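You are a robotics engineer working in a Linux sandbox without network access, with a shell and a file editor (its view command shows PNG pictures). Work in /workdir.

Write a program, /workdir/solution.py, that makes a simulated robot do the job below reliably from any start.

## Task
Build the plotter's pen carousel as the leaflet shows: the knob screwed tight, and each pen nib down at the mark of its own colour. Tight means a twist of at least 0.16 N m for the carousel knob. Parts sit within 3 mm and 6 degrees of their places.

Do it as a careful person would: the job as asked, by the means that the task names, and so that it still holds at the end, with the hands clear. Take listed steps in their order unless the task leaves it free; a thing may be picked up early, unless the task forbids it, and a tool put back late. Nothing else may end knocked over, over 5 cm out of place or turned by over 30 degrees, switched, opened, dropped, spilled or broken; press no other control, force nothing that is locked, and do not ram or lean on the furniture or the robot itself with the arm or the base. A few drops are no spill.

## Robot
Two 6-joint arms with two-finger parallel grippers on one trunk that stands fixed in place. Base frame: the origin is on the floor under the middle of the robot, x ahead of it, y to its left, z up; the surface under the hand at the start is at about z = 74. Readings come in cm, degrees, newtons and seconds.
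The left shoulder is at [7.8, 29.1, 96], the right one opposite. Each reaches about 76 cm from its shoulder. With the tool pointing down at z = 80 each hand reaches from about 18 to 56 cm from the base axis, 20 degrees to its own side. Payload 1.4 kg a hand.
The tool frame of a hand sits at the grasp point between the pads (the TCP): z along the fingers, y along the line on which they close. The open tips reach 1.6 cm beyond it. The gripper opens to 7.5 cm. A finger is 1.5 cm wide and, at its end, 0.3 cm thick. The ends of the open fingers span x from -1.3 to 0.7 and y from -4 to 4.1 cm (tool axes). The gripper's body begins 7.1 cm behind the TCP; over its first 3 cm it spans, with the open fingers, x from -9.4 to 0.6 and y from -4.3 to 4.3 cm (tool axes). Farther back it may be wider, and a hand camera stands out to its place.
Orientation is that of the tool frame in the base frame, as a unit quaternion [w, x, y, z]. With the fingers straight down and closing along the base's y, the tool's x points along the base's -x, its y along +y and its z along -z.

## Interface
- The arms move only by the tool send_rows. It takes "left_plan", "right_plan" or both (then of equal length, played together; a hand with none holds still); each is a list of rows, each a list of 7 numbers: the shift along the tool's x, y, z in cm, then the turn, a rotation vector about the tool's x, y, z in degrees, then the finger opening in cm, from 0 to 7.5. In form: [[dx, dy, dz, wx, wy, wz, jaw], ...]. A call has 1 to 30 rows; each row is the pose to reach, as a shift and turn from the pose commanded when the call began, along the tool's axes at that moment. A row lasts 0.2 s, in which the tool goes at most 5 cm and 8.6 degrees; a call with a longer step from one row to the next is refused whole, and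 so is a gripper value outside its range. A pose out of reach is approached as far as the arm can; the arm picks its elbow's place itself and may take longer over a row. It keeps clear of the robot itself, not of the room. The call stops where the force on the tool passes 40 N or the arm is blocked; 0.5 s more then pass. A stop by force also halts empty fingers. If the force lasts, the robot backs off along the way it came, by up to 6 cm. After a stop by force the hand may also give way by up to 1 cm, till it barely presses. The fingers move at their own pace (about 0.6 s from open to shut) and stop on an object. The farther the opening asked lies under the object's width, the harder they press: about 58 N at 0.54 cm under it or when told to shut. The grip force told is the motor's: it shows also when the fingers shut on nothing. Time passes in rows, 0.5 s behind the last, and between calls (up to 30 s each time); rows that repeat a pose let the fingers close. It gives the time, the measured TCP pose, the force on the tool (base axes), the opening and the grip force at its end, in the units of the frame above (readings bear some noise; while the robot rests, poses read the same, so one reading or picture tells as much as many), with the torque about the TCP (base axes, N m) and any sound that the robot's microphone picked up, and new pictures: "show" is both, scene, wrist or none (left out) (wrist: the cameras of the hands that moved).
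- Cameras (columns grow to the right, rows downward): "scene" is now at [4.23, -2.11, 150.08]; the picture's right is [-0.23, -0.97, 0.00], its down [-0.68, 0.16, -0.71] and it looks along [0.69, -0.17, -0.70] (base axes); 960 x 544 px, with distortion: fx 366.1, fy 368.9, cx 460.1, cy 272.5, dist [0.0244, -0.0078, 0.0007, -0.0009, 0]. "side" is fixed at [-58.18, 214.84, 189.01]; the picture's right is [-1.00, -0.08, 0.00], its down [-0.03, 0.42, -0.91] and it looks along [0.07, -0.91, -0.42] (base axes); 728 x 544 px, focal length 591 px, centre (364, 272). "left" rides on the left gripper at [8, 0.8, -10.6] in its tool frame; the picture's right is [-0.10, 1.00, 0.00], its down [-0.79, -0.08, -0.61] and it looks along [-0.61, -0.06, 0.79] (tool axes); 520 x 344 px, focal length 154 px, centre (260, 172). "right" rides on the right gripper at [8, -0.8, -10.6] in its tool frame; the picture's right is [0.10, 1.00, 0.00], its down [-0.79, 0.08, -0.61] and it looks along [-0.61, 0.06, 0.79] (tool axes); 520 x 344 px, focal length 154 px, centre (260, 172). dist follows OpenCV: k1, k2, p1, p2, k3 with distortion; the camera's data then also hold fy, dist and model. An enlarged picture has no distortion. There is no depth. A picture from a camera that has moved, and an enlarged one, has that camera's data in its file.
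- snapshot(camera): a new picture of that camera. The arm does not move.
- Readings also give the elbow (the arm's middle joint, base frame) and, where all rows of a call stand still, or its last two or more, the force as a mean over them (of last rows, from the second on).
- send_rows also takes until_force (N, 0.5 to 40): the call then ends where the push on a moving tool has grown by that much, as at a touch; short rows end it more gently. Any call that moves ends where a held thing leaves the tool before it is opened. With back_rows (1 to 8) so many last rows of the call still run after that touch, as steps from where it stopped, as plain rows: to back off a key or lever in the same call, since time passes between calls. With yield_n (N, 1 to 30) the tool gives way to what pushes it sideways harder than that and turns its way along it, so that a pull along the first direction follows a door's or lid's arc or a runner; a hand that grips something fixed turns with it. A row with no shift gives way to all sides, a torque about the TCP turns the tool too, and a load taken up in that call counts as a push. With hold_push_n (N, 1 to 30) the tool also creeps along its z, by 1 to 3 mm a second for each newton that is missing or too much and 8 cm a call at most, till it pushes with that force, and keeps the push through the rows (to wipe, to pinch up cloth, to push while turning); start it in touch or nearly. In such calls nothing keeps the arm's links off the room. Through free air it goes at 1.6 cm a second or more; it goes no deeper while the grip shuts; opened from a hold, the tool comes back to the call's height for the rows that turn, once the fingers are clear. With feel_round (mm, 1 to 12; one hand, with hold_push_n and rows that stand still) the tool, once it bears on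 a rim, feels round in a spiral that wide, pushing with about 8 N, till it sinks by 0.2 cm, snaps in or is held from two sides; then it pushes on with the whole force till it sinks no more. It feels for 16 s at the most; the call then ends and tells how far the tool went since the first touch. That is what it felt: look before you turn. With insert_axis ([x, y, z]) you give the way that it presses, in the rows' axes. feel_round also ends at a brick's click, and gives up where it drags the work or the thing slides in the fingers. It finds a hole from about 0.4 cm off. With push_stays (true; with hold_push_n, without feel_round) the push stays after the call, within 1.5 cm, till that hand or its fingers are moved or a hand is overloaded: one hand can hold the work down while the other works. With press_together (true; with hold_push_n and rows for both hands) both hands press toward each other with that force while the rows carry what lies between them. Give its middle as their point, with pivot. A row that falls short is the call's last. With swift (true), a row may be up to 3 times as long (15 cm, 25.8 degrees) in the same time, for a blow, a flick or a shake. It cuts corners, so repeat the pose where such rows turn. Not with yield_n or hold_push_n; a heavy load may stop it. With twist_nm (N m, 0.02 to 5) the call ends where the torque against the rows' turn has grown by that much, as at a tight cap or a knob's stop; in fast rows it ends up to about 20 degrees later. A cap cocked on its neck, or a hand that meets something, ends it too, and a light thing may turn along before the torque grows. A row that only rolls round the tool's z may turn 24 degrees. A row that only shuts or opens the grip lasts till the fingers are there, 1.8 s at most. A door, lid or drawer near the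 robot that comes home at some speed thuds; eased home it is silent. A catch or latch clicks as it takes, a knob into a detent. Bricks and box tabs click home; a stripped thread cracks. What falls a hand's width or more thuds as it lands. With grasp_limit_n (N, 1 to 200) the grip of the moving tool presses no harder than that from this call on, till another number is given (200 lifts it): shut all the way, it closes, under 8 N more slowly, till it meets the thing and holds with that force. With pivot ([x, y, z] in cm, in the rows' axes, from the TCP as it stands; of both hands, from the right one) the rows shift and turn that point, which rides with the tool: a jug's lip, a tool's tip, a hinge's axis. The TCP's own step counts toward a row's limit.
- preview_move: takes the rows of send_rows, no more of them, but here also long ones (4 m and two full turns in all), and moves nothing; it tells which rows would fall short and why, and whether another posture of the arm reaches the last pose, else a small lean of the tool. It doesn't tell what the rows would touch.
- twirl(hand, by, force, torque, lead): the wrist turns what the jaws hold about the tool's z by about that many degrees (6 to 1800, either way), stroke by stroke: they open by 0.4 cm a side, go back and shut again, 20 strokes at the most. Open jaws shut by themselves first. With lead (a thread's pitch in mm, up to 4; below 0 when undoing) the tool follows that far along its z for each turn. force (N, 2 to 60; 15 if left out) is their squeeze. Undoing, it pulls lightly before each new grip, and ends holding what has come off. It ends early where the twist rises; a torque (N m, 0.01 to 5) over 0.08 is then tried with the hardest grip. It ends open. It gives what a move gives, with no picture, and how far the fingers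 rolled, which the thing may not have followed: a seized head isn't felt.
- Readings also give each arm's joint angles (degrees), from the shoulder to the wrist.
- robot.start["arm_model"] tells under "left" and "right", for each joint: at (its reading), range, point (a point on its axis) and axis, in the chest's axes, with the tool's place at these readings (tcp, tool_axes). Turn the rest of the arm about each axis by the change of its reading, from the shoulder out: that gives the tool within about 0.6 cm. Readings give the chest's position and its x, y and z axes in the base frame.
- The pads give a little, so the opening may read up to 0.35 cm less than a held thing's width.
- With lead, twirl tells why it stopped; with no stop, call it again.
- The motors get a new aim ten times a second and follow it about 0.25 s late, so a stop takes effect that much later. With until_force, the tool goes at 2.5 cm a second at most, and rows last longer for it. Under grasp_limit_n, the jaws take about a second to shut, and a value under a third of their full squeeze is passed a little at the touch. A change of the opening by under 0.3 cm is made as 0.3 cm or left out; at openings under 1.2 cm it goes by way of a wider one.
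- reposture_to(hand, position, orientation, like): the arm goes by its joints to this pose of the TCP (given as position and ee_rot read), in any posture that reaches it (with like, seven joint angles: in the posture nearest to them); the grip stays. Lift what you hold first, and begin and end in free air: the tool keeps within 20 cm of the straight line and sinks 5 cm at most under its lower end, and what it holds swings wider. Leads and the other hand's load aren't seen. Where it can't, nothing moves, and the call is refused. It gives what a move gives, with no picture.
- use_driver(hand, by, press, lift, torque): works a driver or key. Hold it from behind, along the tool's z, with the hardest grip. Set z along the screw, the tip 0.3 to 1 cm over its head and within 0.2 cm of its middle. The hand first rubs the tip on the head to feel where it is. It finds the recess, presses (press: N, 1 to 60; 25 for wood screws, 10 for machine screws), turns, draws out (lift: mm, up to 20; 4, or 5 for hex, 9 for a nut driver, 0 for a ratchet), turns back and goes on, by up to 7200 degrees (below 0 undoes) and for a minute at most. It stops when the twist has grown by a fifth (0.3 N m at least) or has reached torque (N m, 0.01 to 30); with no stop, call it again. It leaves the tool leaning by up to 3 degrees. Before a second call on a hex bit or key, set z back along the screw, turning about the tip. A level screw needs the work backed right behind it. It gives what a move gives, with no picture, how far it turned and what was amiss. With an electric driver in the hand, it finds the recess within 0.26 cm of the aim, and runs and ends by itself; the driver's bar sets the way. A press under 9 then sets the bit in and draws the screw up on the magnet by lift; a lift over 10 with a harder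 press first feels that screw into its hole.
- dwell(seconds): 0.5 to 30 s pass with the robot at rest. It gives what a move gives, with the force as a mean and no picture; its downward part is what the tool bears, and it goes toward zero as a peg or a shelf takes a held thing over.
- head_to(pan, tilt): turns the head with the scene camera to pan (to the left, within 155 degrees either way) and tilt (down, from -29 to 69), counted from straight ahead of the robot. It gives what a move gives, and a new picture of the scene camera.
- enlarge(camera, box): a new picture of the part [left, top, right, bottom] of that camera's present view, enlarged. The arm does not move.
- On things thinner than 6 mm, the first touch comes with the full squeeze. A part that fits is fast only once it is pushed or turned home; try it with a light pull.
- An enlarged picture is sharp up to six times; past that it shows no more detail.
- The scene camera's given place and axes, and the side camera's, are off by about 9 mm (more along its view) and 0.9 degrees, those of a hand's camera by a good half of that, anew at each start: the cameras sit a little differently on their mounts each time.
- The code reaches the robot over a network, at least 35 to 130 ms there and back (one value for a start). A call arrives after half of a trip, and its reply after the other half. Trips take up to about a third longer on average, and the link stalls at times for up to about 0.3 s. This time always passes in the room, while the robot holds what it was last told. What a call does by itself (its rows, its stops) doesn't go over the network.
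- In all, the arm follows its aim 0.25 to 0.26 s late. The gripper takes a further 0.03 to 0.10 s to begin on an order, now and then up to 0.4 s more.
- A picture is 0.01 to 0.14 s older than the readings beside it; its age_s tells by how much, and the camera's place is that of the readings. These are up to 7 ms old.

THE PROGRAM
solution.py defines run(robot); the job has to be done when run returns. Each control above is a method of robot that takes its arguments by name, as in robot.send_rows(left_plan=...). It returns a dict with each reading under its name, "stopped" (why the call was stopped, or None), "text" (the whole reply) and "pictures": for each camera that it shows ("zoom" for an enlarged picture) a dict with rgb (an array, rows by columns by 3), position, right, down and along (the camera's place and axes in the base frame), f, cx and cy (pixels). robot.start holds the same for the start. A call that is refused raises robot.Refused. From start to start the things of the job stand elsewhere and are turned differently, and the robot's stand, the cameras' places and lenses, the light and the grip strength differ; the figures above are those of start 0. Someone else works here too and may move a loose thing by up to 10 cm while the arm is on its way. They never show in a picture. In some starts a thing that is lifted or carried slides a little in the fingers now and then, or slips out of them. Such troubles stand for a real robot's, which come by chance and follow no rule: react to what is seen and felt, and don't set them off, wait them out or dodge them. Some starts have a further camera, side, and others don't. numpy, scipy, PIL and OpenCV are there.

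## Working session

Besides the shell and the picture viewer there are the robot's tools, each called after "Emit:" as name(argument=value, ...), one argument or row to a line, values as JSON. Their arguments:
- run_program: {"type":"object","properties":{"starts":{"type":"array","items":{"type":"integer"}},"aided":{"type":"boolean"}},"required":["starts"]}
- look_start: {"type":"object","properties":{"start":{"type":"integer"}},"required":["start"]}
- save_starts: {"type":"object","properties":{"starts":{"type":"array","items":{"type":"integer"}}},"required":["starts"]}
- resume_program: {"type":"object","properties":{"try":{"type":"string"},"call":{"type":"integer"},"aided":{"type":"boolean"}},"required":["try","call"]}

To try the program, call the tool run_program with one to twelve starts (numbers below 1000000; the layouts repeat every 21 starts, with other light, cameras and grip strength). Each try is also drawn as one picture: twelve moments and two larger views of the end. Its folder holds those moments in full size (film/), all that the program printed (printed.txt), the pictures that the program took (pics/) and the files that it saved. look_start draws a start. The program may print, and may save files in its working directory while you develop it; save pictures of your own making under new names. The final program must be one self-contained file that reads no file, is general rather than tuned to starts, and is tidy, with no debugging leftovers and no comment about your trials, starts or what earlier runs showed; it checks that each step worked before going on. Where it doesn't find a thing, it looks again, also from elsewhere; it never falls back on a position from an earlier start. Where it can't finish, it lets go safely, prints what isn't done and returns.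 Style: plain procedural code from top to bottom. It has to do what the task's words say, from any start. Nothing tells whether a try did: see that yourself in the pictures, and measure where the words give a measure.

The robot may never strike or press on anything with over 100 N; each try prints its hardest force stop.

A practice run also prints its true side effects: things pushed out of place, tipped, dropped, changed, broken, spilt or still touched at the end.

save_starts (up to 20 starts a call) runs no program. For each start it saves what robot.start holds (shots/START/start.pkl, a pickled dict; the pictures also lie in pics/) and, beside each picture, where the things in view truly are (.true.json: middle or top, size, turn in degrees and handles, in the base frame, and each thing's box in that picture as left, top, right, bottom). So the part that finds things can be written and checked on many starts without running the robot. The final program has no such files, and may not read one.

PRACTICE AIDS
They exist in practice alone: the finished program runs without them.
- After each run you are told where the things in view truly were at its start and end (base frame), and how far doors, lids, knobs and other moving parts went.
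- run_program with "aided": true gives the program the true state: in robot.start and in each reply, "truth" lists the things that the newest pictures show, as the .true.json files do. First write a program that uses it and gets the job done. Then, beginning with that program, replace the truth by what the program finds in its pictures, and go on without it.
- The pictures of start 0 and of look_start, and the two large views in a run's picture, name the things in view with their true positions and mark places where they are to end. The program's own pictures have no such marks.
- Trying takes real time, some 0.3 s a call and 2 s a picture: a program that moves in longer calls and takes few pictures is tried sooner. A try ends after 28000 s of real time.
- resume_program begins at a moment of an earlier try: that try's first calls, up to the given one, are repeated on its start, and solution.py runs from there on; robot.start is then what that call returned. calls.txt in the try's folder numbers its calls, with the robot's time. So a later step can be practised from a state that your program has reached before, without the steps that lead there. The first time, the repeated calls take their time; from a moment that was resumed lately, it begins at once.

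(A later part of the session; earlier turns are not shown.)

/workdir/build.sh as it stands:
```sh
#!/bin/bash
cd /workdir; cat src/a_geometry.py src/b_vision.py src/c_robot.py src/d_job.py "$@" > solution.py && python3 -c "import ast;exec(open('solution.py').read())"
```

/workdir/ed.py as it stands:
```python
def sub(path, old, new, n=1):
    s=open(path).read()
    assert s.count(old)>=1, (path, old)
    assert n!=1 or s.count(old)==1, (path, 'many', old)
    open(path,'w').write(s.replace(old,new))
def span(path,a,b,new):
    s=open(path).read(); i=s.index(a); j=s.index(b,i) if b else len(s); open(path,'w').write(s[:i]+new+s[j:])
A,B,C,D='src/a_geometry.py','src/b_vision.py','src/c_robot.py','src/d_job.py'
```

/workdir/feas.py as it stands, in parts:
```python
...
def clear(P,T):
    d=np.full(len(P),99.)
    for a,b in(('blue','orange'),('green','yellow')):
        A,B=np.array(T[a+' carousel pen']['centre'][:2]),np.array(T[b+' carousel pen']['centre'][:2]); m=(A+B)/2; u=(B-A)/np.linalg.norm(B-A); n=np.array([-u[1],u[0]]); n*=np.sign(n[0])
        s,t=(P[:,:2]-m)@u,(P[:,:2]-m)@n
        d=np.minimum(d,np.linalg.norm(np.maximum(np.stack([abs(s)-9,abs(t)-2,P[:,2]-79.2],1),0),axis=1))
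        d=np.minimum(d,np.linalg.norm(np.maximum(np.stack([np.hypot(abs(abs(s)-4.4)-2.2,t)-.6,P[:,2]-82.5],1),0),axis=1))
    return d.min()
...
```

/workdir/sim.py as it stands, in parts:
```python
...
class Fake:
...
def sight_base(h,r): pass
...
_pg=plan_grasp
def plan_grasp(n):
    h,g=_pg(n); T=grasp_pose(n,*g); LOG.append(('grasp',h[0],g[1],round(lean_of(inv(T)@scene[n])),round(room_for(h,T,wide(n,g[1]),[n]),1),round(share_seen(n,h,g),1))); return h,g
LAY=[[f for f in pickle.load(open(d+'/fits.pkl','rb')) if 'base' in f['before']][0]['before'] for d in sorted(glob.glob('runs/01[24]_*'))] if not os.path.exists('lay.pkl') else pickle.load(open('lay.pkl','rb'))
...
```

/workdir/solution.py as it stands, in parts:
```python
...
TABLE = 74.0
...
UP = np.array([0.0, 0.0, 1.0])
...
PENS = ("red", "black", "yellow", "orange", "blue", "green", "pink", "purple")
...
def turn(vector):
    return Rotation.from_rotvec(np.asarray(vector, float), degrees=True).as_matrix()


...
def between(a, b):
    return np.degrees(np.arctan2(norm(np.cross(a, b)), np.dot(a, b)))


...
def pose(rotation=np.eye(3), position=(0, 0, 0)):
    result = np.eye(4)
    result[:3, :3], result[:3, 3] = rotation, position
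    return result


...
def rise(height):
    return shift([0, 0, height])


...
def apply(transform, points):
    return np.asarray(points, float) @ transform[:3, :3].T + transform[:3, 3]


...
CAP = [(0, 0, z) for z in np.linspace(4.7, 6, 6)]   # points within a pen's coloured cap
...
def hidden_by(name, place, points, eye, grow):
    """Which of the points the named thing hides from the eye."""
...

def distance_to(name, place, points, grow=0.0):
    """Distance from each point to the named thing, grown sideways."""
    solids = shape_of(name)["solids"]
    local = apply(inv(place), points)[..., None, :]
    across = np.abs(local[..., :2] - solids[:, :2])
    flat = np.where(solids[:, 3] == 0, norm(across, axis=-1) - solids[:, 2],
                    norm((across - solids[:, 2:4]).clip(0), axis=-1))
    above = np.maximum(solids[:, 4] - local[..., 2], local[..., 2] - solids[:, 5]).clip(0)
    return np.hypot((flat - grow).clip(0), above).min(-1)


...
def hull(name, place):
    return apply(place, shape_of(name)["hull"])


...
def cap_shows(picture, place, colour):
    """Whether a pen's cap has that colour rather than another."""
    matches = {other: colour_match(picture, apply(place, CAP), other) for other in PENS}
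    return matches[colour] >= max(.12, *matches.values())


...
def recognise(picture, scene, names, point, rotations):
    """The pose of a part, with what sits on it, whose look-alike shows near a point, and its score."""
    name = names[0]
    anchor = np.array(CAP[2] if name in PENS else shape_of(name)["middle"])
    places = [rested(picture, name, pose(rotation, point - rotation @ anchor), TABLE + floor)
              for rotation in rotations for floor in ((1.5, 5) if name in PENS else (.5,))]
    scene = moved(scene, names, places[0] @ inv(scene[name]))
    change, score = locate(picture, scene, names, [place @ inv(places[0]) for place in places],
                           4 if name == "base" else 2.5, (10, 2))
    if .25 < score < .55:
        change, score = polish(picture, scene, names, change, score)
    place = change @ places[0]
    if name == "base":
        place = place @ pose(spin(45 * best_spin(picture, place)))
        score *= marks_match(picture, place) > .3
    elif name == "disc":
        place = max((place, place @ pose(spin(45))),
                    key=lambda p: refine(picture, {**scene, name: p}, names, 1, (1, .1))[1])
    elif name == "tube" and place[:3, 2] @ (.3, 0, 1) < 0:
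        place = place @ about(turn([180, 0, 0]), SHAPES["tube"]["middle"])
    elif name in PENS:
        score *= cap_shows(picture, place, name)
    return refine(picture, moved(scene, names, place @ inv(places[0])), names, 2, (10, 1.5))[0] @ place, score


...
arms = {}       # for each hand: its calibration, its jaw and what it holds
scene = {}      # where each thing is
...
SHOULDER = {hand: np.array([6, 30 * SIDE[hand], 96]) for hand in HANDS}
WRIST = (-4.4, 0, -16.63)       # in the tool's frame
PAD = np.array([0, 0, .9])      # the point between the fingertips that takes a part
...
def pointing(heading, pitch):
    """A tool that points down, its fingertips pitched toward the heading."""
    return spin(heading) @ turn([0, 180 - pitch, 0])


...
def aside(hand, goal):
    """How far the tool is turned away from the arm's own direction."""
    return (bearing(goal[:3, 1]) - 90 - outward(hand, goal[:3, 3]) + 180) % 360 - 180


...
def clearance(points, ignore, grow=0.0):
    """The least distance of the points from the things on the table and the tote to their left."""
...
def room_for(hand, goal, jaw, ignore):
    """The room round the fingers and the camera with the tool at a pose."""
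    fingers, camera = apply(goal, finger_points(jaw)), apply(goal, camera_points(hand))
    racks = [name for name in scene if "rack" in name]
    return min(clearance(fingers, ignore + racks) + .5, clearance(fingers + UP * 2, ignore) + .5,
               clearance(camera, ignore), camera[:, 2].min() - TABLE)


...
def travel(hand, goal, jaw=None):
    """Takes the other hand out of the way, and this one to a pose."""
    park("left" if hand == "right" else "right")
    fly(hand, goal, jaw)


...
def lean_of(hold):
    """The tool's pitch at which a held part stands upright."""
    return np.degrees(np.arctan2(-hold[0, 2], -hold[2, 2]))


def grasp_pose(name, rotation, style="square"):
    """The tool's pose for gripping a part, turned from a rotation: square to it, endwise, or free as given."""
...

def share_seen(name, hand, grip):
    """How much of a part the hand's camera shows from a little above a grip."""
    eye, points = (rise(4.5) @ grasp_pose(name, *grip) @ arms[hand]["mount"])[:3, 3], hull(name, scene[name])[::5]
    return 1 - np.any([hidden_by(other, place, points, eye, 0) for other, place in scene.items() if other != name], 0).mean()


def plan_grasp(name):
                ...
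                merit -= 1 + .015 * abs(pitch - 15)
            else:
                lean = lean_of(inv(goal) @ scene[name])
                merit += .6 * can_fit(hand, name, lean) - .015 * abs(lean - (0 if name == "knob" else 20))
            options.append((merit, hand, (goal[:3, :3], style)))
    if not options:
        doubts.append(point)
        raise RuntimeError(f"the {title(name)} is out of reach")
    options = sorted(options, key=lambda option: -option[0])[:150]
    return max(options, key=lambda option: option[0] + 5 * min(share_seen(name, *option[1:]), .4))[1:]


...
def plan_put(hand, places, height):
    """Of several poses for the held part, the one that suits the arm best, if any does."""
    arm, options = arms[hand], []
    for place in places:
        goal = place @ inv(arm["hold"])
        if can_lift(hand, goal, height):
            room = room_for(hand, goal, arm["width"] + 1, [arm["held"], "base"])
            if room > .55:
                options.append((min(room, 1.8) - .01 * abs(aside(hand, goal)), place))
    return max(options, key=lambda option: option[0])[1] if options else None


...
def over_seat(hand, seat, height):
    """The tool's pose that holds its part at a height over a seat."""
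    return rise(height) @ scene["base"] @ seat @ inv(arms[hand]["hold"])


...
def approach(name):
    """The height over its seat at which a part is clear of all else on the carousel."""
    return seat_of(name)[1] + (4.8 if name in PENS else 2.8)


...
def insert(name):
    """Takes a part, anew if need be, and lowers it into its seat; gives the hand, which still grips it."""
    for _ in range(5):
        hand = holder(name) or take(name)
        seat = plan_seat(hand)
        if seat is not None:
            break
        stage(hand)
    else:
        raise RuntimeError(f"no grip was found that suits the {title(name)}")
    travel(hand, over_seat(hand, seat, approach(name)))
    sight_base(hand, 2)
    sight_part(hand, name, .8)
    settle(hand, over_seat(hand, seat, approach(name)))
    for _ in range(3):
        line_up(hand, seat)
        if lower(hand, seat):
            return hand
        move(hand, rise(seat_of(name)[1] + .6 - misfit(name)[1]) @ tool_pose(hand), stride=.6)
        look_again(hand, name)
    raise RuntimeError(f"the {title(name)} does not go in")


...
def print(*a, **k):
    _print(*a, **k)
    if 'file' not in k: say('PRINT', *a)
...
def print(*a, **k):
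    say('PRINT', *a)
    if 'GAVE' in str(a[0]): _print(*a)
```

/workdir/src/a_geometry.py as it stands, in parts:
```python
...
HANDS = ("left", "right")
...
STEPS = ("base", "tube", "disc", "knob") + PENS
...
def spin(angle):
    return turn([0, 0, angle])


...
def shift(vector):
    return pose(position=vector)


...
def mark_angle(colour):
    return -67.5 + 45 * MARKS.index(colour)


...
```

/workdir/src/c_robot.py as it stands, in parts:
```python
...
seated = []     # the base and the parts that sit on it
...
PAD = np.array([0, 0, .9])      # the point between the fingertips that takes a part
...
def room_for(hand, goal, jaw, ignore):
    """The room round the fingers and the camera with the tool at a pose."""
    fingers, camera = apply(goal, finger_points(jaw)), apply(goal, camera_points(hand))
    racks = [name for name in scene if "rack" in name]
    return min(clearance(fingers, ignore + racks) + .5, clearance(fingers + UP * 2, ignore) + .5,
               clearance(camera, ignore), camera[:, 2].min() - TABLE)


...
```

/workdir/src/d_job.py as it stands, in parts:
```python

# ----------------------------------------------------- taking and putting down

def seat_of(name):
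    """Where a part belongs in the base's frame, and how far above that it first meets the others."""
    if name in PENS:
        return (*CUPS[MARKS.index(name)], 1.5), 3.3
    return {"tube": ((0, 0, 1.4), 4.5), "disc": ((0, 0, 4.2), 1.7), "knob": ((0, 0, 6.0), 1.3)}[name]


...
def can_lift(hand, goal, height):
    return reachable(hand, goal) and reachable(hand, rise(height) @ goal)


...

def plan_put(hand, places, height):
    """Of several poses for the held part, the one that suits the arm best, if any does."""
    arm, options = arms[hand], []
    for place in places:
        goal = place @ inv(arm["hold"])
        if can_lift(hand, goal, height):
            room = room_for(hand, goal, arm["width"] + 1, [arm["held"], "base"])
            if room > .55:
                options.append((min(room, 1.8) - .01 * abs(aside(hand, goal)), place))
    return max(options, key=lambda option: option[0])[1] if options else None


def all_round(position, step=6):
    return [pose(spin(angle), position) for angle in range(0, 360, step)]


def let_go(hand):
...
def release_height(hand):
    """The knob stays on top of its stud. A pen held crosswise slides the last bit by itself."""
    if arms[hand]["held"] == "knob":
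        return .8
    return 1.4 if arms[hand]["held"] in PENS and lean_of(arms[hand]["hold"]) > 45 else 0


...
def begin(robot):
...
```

View /workdir/pics/a.png

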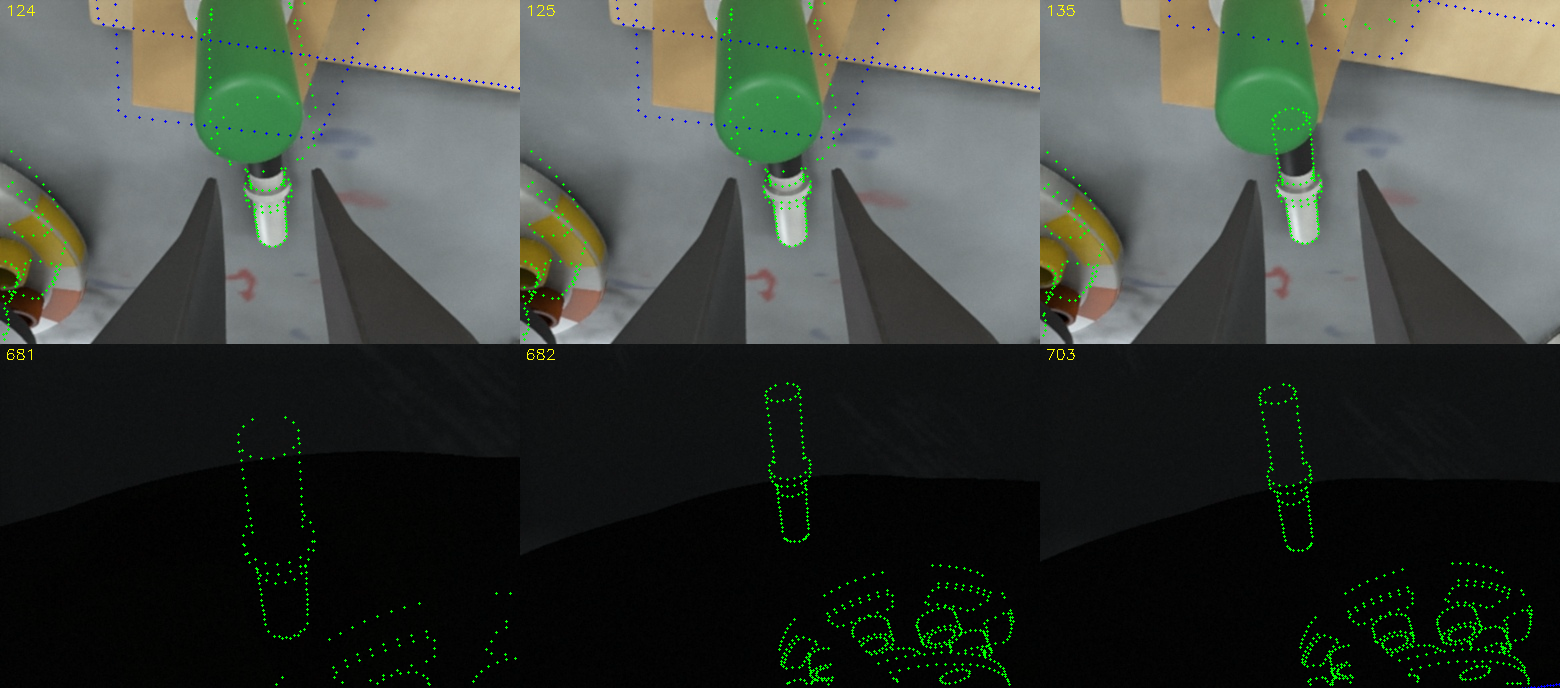

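```bash
cd /workdir && cp -r src old/src_v4 && cat > /tmp/e1.py <<'EOF'
from ed import *
sub(A,'''def distance_to(name, place, points, grow=0.0):''','''def share_seen(scene, name, points, eye, grow=0.0):
    """What share of some points on the named thing the other things leave open to the eye."""
    hidden = [hidden_by(other, place, points, eye, grow) for other, place in scene.items() if other != name]
    return 1 - np.any(hidden, 0).mean()


def distance_to(name, place, points, grow=0.0):''')
sub(C,'''    if name in PENS:
        score *= cap_shows(picture, change @ place, name)
    elif''','''    if name in PENS and share_seen(scene, name, apply(change @ place, CAP), picture["view"][:3, 3], .2) > .6:
        score *= cap_shows(picture, change @ place, name)
    elif''')
sub(C,'''               clearance(camera, ignore), camera[:, 2].min() - TABLE)''','''               clearance(camera, ignore), camera[:, 2].min() - TABLE, norm(camera[:, :2], axis=1).min() - TRUNK)''')
sub(C,'''WRIST = (-4.4''','''TRUNK = 16                      # its radius
WRIST = (-4.4''')
span(D,'def share_seen(','def plan_grasp(','''def view_of(hand, goal, name, place):
    """How much of a part at a place the hand's camera shows with the tool at a pose."""
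    return share_seen(scene, name, hull(name, place)[::5], (goal @ arms[hand]["mount"])[:3, 3])


''')
sub(D,'''    options = sorted(options, key=lambda option: -option[0])[:150]
    return max(options, key=lambda option: option[0] + 5 * min(share_seen(name, *option[1:]), .4))[1:]''',
'''    options = [(merit + 5 * min(view_of(hand, rise(3) @ grasp_pose(name, *grip), name, scene[name]), .45), hand, grip)
               for merit, hand, grip in sorted(options, key=lambda option: -option[0])[:150]]
    return max(options, key=lambda option: option[0])[1:]''')
sub(D,'''                options.append((min(room, 1.8) - .01 * abs(aside(hand, goal)), place))''',
'''                view = view_of(hand, rise(1.5) @ goal, arm["held"], rise(1.5) @ place)
                options.append((min(room, 1.8) + 6 * min(view, .5) - .01 * abs(aside(hand, goal)), place))''')
sub(D,'''    travel(hand, over_seat(hand, seat, approach(name)))
    sight_base(hand, 2)
''','''    steeper = turn([0, max(0, lean_of(arms[hand]["hold"]) - 42), 0])
    travel(hand, over_seat(hand, seat, approach(name)) @ pose(steeper))
    sight_base(hand, 2)
''')
EOF
python3 /tmp/e1.py && ./build.sh && cat sim.py | head -80; python3 - <<'EOF'
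exec(open('/workdir/solution.py').read())
T=pose(pointing(0,64))@pose(turn([0,22,0])); print(between(T[:3,2],-UP))
EOF
```

```text
# kinematic stand-in for the robot: tests planning of recoveries offline
import sys,pickle,glob,random,collections,os
os.environ['OMP_NUM_THREADS']=os.environ['OPENBLAS_NUM_THREADS']='1'
import kin
exec(''.join(open(f'src/{f}.py').read() for f in('a_geometry','b_vision','c_robot','d_job')))
np.set_printoptions(precision=1,suppress=True,linewidth=200)
START=pickle.load(open('shots/0/start.pkl','rb')); LOG=[]
class Fake:
    class Refused(Exception): pass
    start=START
    def send_rows(s,**a):
        h='left' if 'left_plan' in a else 'right'; o=read_pose(h); last=o; arm=arms[h]
        for r in a[h+'_plan']:
            T=o@pose(turn(r[3:6]),r[:3]); d,an=gap(last,T)
            if d>5 or an>8.6: raise s.Refused(f'step {d:.1f} {an:.1f}')
            q,slack=kin.ik(h,T[:3,3],T[:3,:3]); w=apply(T,WRIST)
            if not kin.ok(h,T[:3,3],T[:3,:3],0,0): LOG.append(('IK',sys._getframe(3).f_code.co_name,q.round(),round(slack,1))); return {'stopped':'ik'}
            if norm(w[:2])<20: LOG.append(('TRUNK',w.round()))
            jaw=max(r[6],arm['width'] if arm['held'] or r[6]==0 else 0)
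            pts=np.vstack([apply(T,finger_points(jaw)),apply(T,camera_points(h))])
            ign=[s.name]+(list(seated) if s.name=='base' else [])
            c=clearance(pts,ign+['left rack','right rack']); c2=min(distance_to(k,scene[k],pts+UP*.9).min() for k in('left rack','right rack'))
            if min(c,c2)<=0 or pts[:,2].min()<TABLE-.9: LOG.append(('HIT',[f.function for f in __import__('inspect').stack()[3:6]],T[:3,3].round(1),round(c,1),round(c2,1),round(pts[:,2].min()-TABLE,1)))
            last=T
        x,y,z,w=Rotation.from_matrix(last[:3,:3]).as_quat()
        return {h+'_position':last[:3,3],h+'_ee_rot':[w,x,y,z],h+'_opening':jaw,'stopped':None}
def sight_base(h,r): pass
def sight_part(h,n,r): pass
def free_spot(wish,radius,ignore):
    patch=np.array([(*polar(s*radius,a),0) for s in(.3,.7,1) for a in range(0,360,15)])
    for step in sorted(((x,y) for x in range(-6,9) for y in range(-14,15)),key=lambda s:np.hypot(*s)):
        spot=np.array([*np.add(wish,step),TABLE])
        if clearance(spot+patch,ignore)>1: return spot
def rest(n,R,xy):
    P=pose(R); P=shift([*(xy-middle(n,P)[:2]),0])@P; h=hull(n,P); z=TABLE
    for k in('left rack','right rack'):
        if distance_to(k,scene[k],np.array([[*xy,TABLE]]))[0]==0: z+=.8
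    return rise(z-h[:,2].min())@P
LIE={'tube':90,'knob':66}
_stage=stage
def stage(h):
    n=arms[h]['held']; _stage(h); P=scene[n]; t=between(P[:3,2],UP); LOG.append(('stage',round(t)))
    scene[n]=rest(n,np.eye(3) if t<30 and n not in PENS else spin(bearing(P[:3,2]))@turn([0,LIE.get(n,94.5),0]),middle(n,P)[:2])
_pg=plan_grasp
def plan_grasp(n):
    h,g=_pg(n); T=grasp_pose(n,*g); LOG.append(('grasp',h[0],g[1],round(lean_of(inv(T)@scene[n])),round(room_for(h,T,wide(n,g[1]),[n]),1),round(share_seen(n,h,g),1))); return h,g
LAY=[[f for f in pickle.load(open(d+'/fits.pkl','rb')) if 'base' in f['before']][0]['before'] for d in sorted(glob.glob('runs/01[24]_*'))] if not os.path.exists('lay.pkl') else pickle.load(open('lay.pkl','rb'))
pickle.dump(LAY,open('lay.pkl','wb'))
def case(seed):
    rng=random.Random(seed); LOG.clear(); R=Fake(); begin(R); scene.update(rng.choice(LAY))
    name=R.name=rng.choice(KINDS); scene['base']=pose(spin(-48),(35,-6,74))
    for n in STEPS[1:STEPS.index(name)]: scene[n]=scene['base']@shift(seat_of(n)[0]); seated.append(n)
    home=middle(name,scene[name])[:2]
    while True:
        xy=home+(np.array([35,-6])-home)*rng.uniform(0,1)+[rng.gauss(0,6),rng.gauss(0,6)]
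        scene[name]=rest(name,spin(rng.uniform(0,360))@turn([0,rng.choice([66,66,180]) if name=='knob' else LIE.get(name,94.5),0]),xy)
        if 25<xy[0]<70 and clearance(hull(name,scene[name])+UP*.1,[name])>0: break
    at=f"{seed} {name} {xy} head {bearing(scene[name][:3,2]):.0f} near {clearance(hull(name,scene[name])+UP*.9,[name]):.1f}"
    try:
        for h in HANDS: park(h)
        h=insert(name); let_go(h); park(h); err=''
    except (RuntimeError,R.Refused) as e: err=str(e)
    bad=[l for l in LOG if l[0].isupper()]
    return at,err,bad[:1]+[len(bad)] if bad else [],[l[1:] for l in LOG if not l[0].isupper()]
if __name__=='__main__':
    KINDS={'pens':PENS,'tube':('tube',),'knob':('knob',)}[sys.argv[1]]
    from multiprocessing import Pool
    out=Pool().map(case,range(int(sys.argv[2]),int(sys.argv[3])),1)
    for o in out:
        if o[1] or o[2] or any(len(g)>1 and g[4]<.3 for g in o[3]): print(*[str(x).replace('np.float64','').replace('array','')[:170] for x in o])
    print(len(out),'cases; errors',sum(bool(o[1]) for o in out),'hits',sum(bool(o[2]) for o in out),'stagings',collections.Counter(sum(len(g)==1 for g in o[3]) for o in out))
41.99999999999999
```

View /workdir/start0/pics/000_side.png

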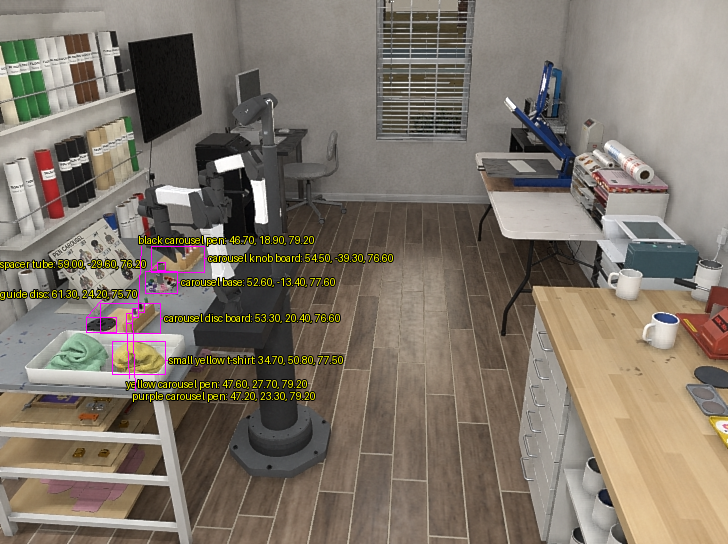

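```bash
cd /workdir && cat > /tmp/e1.py <<'EOF'
from ed import *
sub(C,'''camera[:, 2].min() - TABLE, norm(camera[:, :2], axis=1).min() - TRUNK)''','''camera[:, 2].min() - TABLE, camera[:, 0].min() - FRONT)''')
sub(C,'''TRUNK = 16                      # its radius
''','''FRONT = 14.5                    # of the bar that carries the arms
''')
sub('sim.py','round(share_seen(n,h,g),1))); return h,g','''round(view_of(h,rise(3)@T,n,scene[n]),1))); return h,g
_ps=plan_seat
def plan_seat(h):
    s=_ps(h)
    if s is not None:
        n=arms[h]['held']; e=release_height(h)+1.5; P=rise(e)@scene['base']@s; T=P@inv(arms[h]['hold'])
        LOG.append(('seat',h[0],round(aside(h,T)),round(lean_of(arms[h]['hold'])),round(room_for(h,rise(-1.5)@T,2.2,[n,'base']),1),round(view_of(h,T,n,P),2)))
    return s''')
EOF
python3 /tmp/e1.py && nproc && time python3 sim.py pens 0 120 | tail -30 | cut -c1-260
```

```text
2
60 blue [ 41.4 -12.7] head 86 near 0.1  [('HIT', ['move', 'take', 'insert'], ([ 40.8, -12.6,  76.6]), (0.0), (9.3), (0.7)), 1] [('r', 'endwise', 140, (0.7), (0.9)), ('r', 'endwise', 140, (0.7), (0.9)), (90,), ('r', 'square', 64, (9.9), (1.0)), ('r', -10, 64, (
108 black [41.4 25.7] head 141 near 0.3  [('HIT', ['move', 'settle', 'reach_for'], ([39.9, 26.9, 80.3]), (-0.4), (3.8), (4.6)), 12] [('l', 'square', -115, (0.0), (1.0)), ('l', 'square', -115, (0.0), (1.0)), (90,), ('l', 'square', 65, (4.9), (1.0)), ('l', 6, 65
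120 cases; errors 0 hits 2 stagings Counter({1: 99, 0: 20, 2: 1})
real	5m7.686s
user	10m9.469s
sys	0m0.473s
```

```bash
cd /workdir && cat > t_seat.py <<'EOF'
import sys; sys.argv=['x']
exec(open('sim.py').read().split("if __name__")[0])
R=Fake(); begin(R)
for lean in (64,20):
  for yaw in (-48,20,100,200):
    row=[]
    for name in PENS:
        begin(R); scene.update(LAY[0]); scene['base']=pose(spin(yaw),(35,-6,74))
        for n in STEPS[1:STEPS.index(name)]: scene[n]=scene['base']@shift(seat_of(n)[0]); seated.append(n)
        s=f"{name[:3]}{(yaw+mark_angle(name))%360:4.0f}"
        for h in HANDS:
            T=pose(pointing(0,lean)); hold=inv(pose(T[:3,:3],np.array([0,0,5.6])-T[:3,:3]@PAD))
            arms[h].update(held=name,hold=hold,width=1.2); LOG.clear(); plan_seat(h); arms[h]['held']=None
            s+=' '+h[0]+(f"{LOG[0][2]:4d} {LOG[0][4]:.1f} {LOG[0][5]:.2f}" if LOG else '  ---------- ')
        row.append(s)
    print(lean,yaw); print('\n'.join(' | '.join(row[i:i+4]) for i in (0,4)))
EOF
time python3 t_seat.py
```

```text
64 -48
red 290 l  11 1.4 0.65 r   3 1.8 0.85 | bla 244 l   8 1.3 0.85 r   0 2.0 0.85 | yel  20 l -20 1.8 0.85 r   5 1.6 0.55 | ora 334 l  -5 1.3 0.85 r  27 1.8 0.85
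blu 110 l   1 2.2 0.85 r -16 1.6 0.85 | gre  64 l  22 1.7 0.85 r  -6 1.3 0.70 | pin 200 l   2 1.8 0.85 r   6 1.9 0.85 | pur 154 l   0 1.9 0.85 r  20 1.7 0.80
64 20
red 358 l  26 1.7 0.60 r -16 1.6 0.70 | bla 312 l  29 1.5 0.55 r   5 1.8 0.85 | yel  88 l   1 1.8 0.85 r  18 1.5 0.50 | ora  42 l   0 1.7 0.85 r -26 1.3 0.70
blu 178 l  -3 1.8 0.85 r  -1 1.8 0.85 | gre 132 l   0 1.8 0.85 r   4 1.7 0.70 | pin 268 l  51 1.9 0.85 r   4 1.8 0.85 | pur 222 l   5 1.8 0.70 r  11 1.8 0.85
64 100
red  78 l  -3 1.8 0.85 r   9 1.5 0.50 | bla  32 l  -4 1.7 0.80 r  13 1.7 0.60 | yel 168 l  -1 1.9 0.85 r   1 1.8 0.85 | ora 122 l   0 1.8 0.85 r  -6 1.7 0.70
blu 258 l  60 1.8 0.85 r  -1 1.9 0.85 | gre 212 l  -5 1.8 0.70 r  12 1.9 0.85 | pin 348 l   4 1.3 0.85 r  42 1.9 0.85 | pur 302 l  26 1.3 0.75 r  -5 1.8 0.85
64 200
red 178 l  -3 1.8 0.85 r  -1 1.8 0.85 | bla 132 l   0 1.8 0.85 r   4 1.7 0.70 | yel 268 l  51 1.9 0.85 r   4 1.8 0.85 | ora 222 l   5 1.8 0.70 r  11 1.8 0.85
blu 358 l -41 1.8 0.85 r -16 1.6 0.55 | gre 312 l -26 1.3 0.85 r   5 1.8 0.85 | pin  88 l -11 1.7 0.85 r  12 1.3 0.75 | pur  42 l   0 1.7 0.85 r -26 1.3 0.50
20 -48
red 290 l  -1 2.0 0.65 r  -3 1.8 0.65 | bla 244 l -34 1.9 0.65 r  42 1.8 0.70 | yel  20 l -26 1.8 0.65 r  -2 2.0 0.65 | ora 334 l -11 1.7 0.65 r  38 1.8 0.65
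blu 110 l  -5 1.8 0.70 r -28 1.8 0.65 | gre  64 l  16 1.8 0.65 r -12 1.7 0.65 | pin 200 l  -4 1.8 0.65 r  -6 1.8 0.70 | pur 154 l  -6 1.4 0.65 r  14 1.8 0.65
20 20
red 358 l  19 1.9 0.65 r -10 1.8 0.65 | bla 312 l  23 1.8 0.65 r  17 1.8 0.65 | yel  88 l -29 1.8 0.70 r  18 1.9 0.65 | ora  42 l  -6 1.8 0.65 r -32 1.7 0.65
blu 178 l -27 1.8 0.65 r -31 1.8 0.70 | gre 132 l   6 1.5 0.70 r  -8 1.8 0.65 | pin 268 l -10 1.8 0.65 r -26 1.8 0.65 | pur 222 l  17 1.8 0.65 r   5 1.5 0.70
20 100
red  78 l  27 1.8 0.65 r   9 1.9 0.65 | bla  32 l -10 1.7 0.65 r  13 1.8 0.65 | yel 168 l  23 1.8 0.65 r  25 1.8 0.65 | ora 122 l  -6 1.5 0.70 r -18 1.8 0.65
blu 258 l -19 1.8 0.65 r  23 1.8 0.70 | gre 212 l   7 1.8 0.65 r  -7 1.5 0.70 | pin 348 l   4 1.6 0.65 r -19 1.8 0.65 | pur 302 l  26 1.6 0.65 r   7 1.8 0.65
20 200
red 178 l -27 1.8 0.65 r -31 1.8 0.70 | bla 132 l  18 1.8 0.70 r  -2 1.7 0.65 | yel 268 l -10 1.8 0.65 r -26 1.8 0.65 | ora 222 l  17 1.8 0.65 r   5 1.5 0.70
blu 358 l  19 1.9 0.65 r -10 1.8 0.65 | gre 312 l -31 1.7 0.65 r  17 1.8 0.65 | pin  88 l -29 1.8 0.70 r   6 1.6 0.65 | pur  42 l  -6 1.8 0.65 r -32 1.7 0.65
real	0m11.745s
user	0m11.567s
sys	0m0.164s
```

```bash
cd /workdir && cat > /tmp/e1.py <<'EOF'
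from ed import *
span(D,'def plan_put(','def all_round(','''def plan_put(hand, places, height):
    """Of several poses for the held part, the one that suits the arm best, if any does.

    A strongly leaning tool brings its camera so low that the view counts as well."""
    arm, options = arms[hand], []
    for place in places:
        goal = place @ inv(arm["hold"])
        if can_lift(hand, goal, height):
            room = room_for(hand, goal, arm["width"] + 1, [arm["held"], "base"])
            view = view_of(hand, rise(1) @ goal, arm["held"], rise(1) @ place) * (lean_of(arm["hold"]) > 45)
            if room > .55:
                options.append((min(room, 1.8) + 5 * view - .01 * abs(aside(hand, goal)), place))
    return max(options, key=lambda option: option[0])[1] if options else None


''')
EOF
python3 /tmp/e1.py && sed -i 's/for lean in (64,20)/for lean in (64,)/' t_seat.py && python3 t_seat.py && ./build.sh src/dev.py
```

```text
64 -48
red 290 l  17 1.3 0.85 r  52 2.2 0.85 | bla 244 l   8 1.3 0.85 r   6 1.9 0.85 | yel  20 l -20 1.8 0.85 r  11 1.4 0.85 | ora 334 l  -5 1.3 0.85 r  27 1.8 0.85
blu 110 l -23 2.7 0.85 r -16 1.6 0.85 | gre  64 l -39 1.8 0.85 r -12 1.3 0.85 | pin 200 l   2 1.8 0.85 r   6 1.9 0.85 | pur 154 l   0 1.9 0.85 r  14 1.6 0.85
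64 20
red 358 l -41 1.8 0.85 r -10 1.4 0.85 | bla 312 l -26 1.3 0.85 r   5 1.8 0.85 | yel  88 l   1 1.8 0.85 r   6 1.2 0.85 | ora  42 l   0 1.7 0.85 r  35 1.3 0.85
blu 178 l  -3 1.8 0.85 r  -7 1.9 0.85 | gre 132 l   0 1.8 0.85 r  -8 1.6 0.85 | pin 268 l  51 1.9 0.85 r  28 1.9 0.85 | pur 222 l   5 1.8 0.70 r -14 1.8 0.85
64 100
red  78 l -10 1.8 0.85 r  -3 1.2 0.85 | bla  32 l -10 1.7 0.85 r  26 1.3 0.85 | yel 168 l  -1 1.9 0.85 r   1 1.8 0.85 | ora 122 l -12 1.8 0.85 r -12 1.7 0.80
blu 258 l  60 1.8 0.85 r  17 2.2 0.85 | gre 212 l   1 1.7 0.85 r -13 1.8 0.85 | pin 348 l   4 1.3 0.85 r  42 1.9 0.85 | pur 302 l -35 1.3 0.85 r  -5 1.8 0.85
64 200
red 178 l  -3 1.8 0.85 r  -7 1.9 0.85 | bla 132 l   0 1.8 0.85 r  -8 1.6 0.85 | yel 268 l  51 1.9 0.85 r  28 2.2 0.85 | ora 222 l   5 1.8 0.70 r -14 1.8 0.85
blu 358 l -41 1.8 0.85 r -10 1.4 0.85 | gre 312 l -26 1.3 0.85 r   5 1.8 0.85 | pin  88 l -11 1.7 0.85 r   6 1.2 0.85 | pur  42 l   0 1.7 0.85 r  35 1.3 0.85
```

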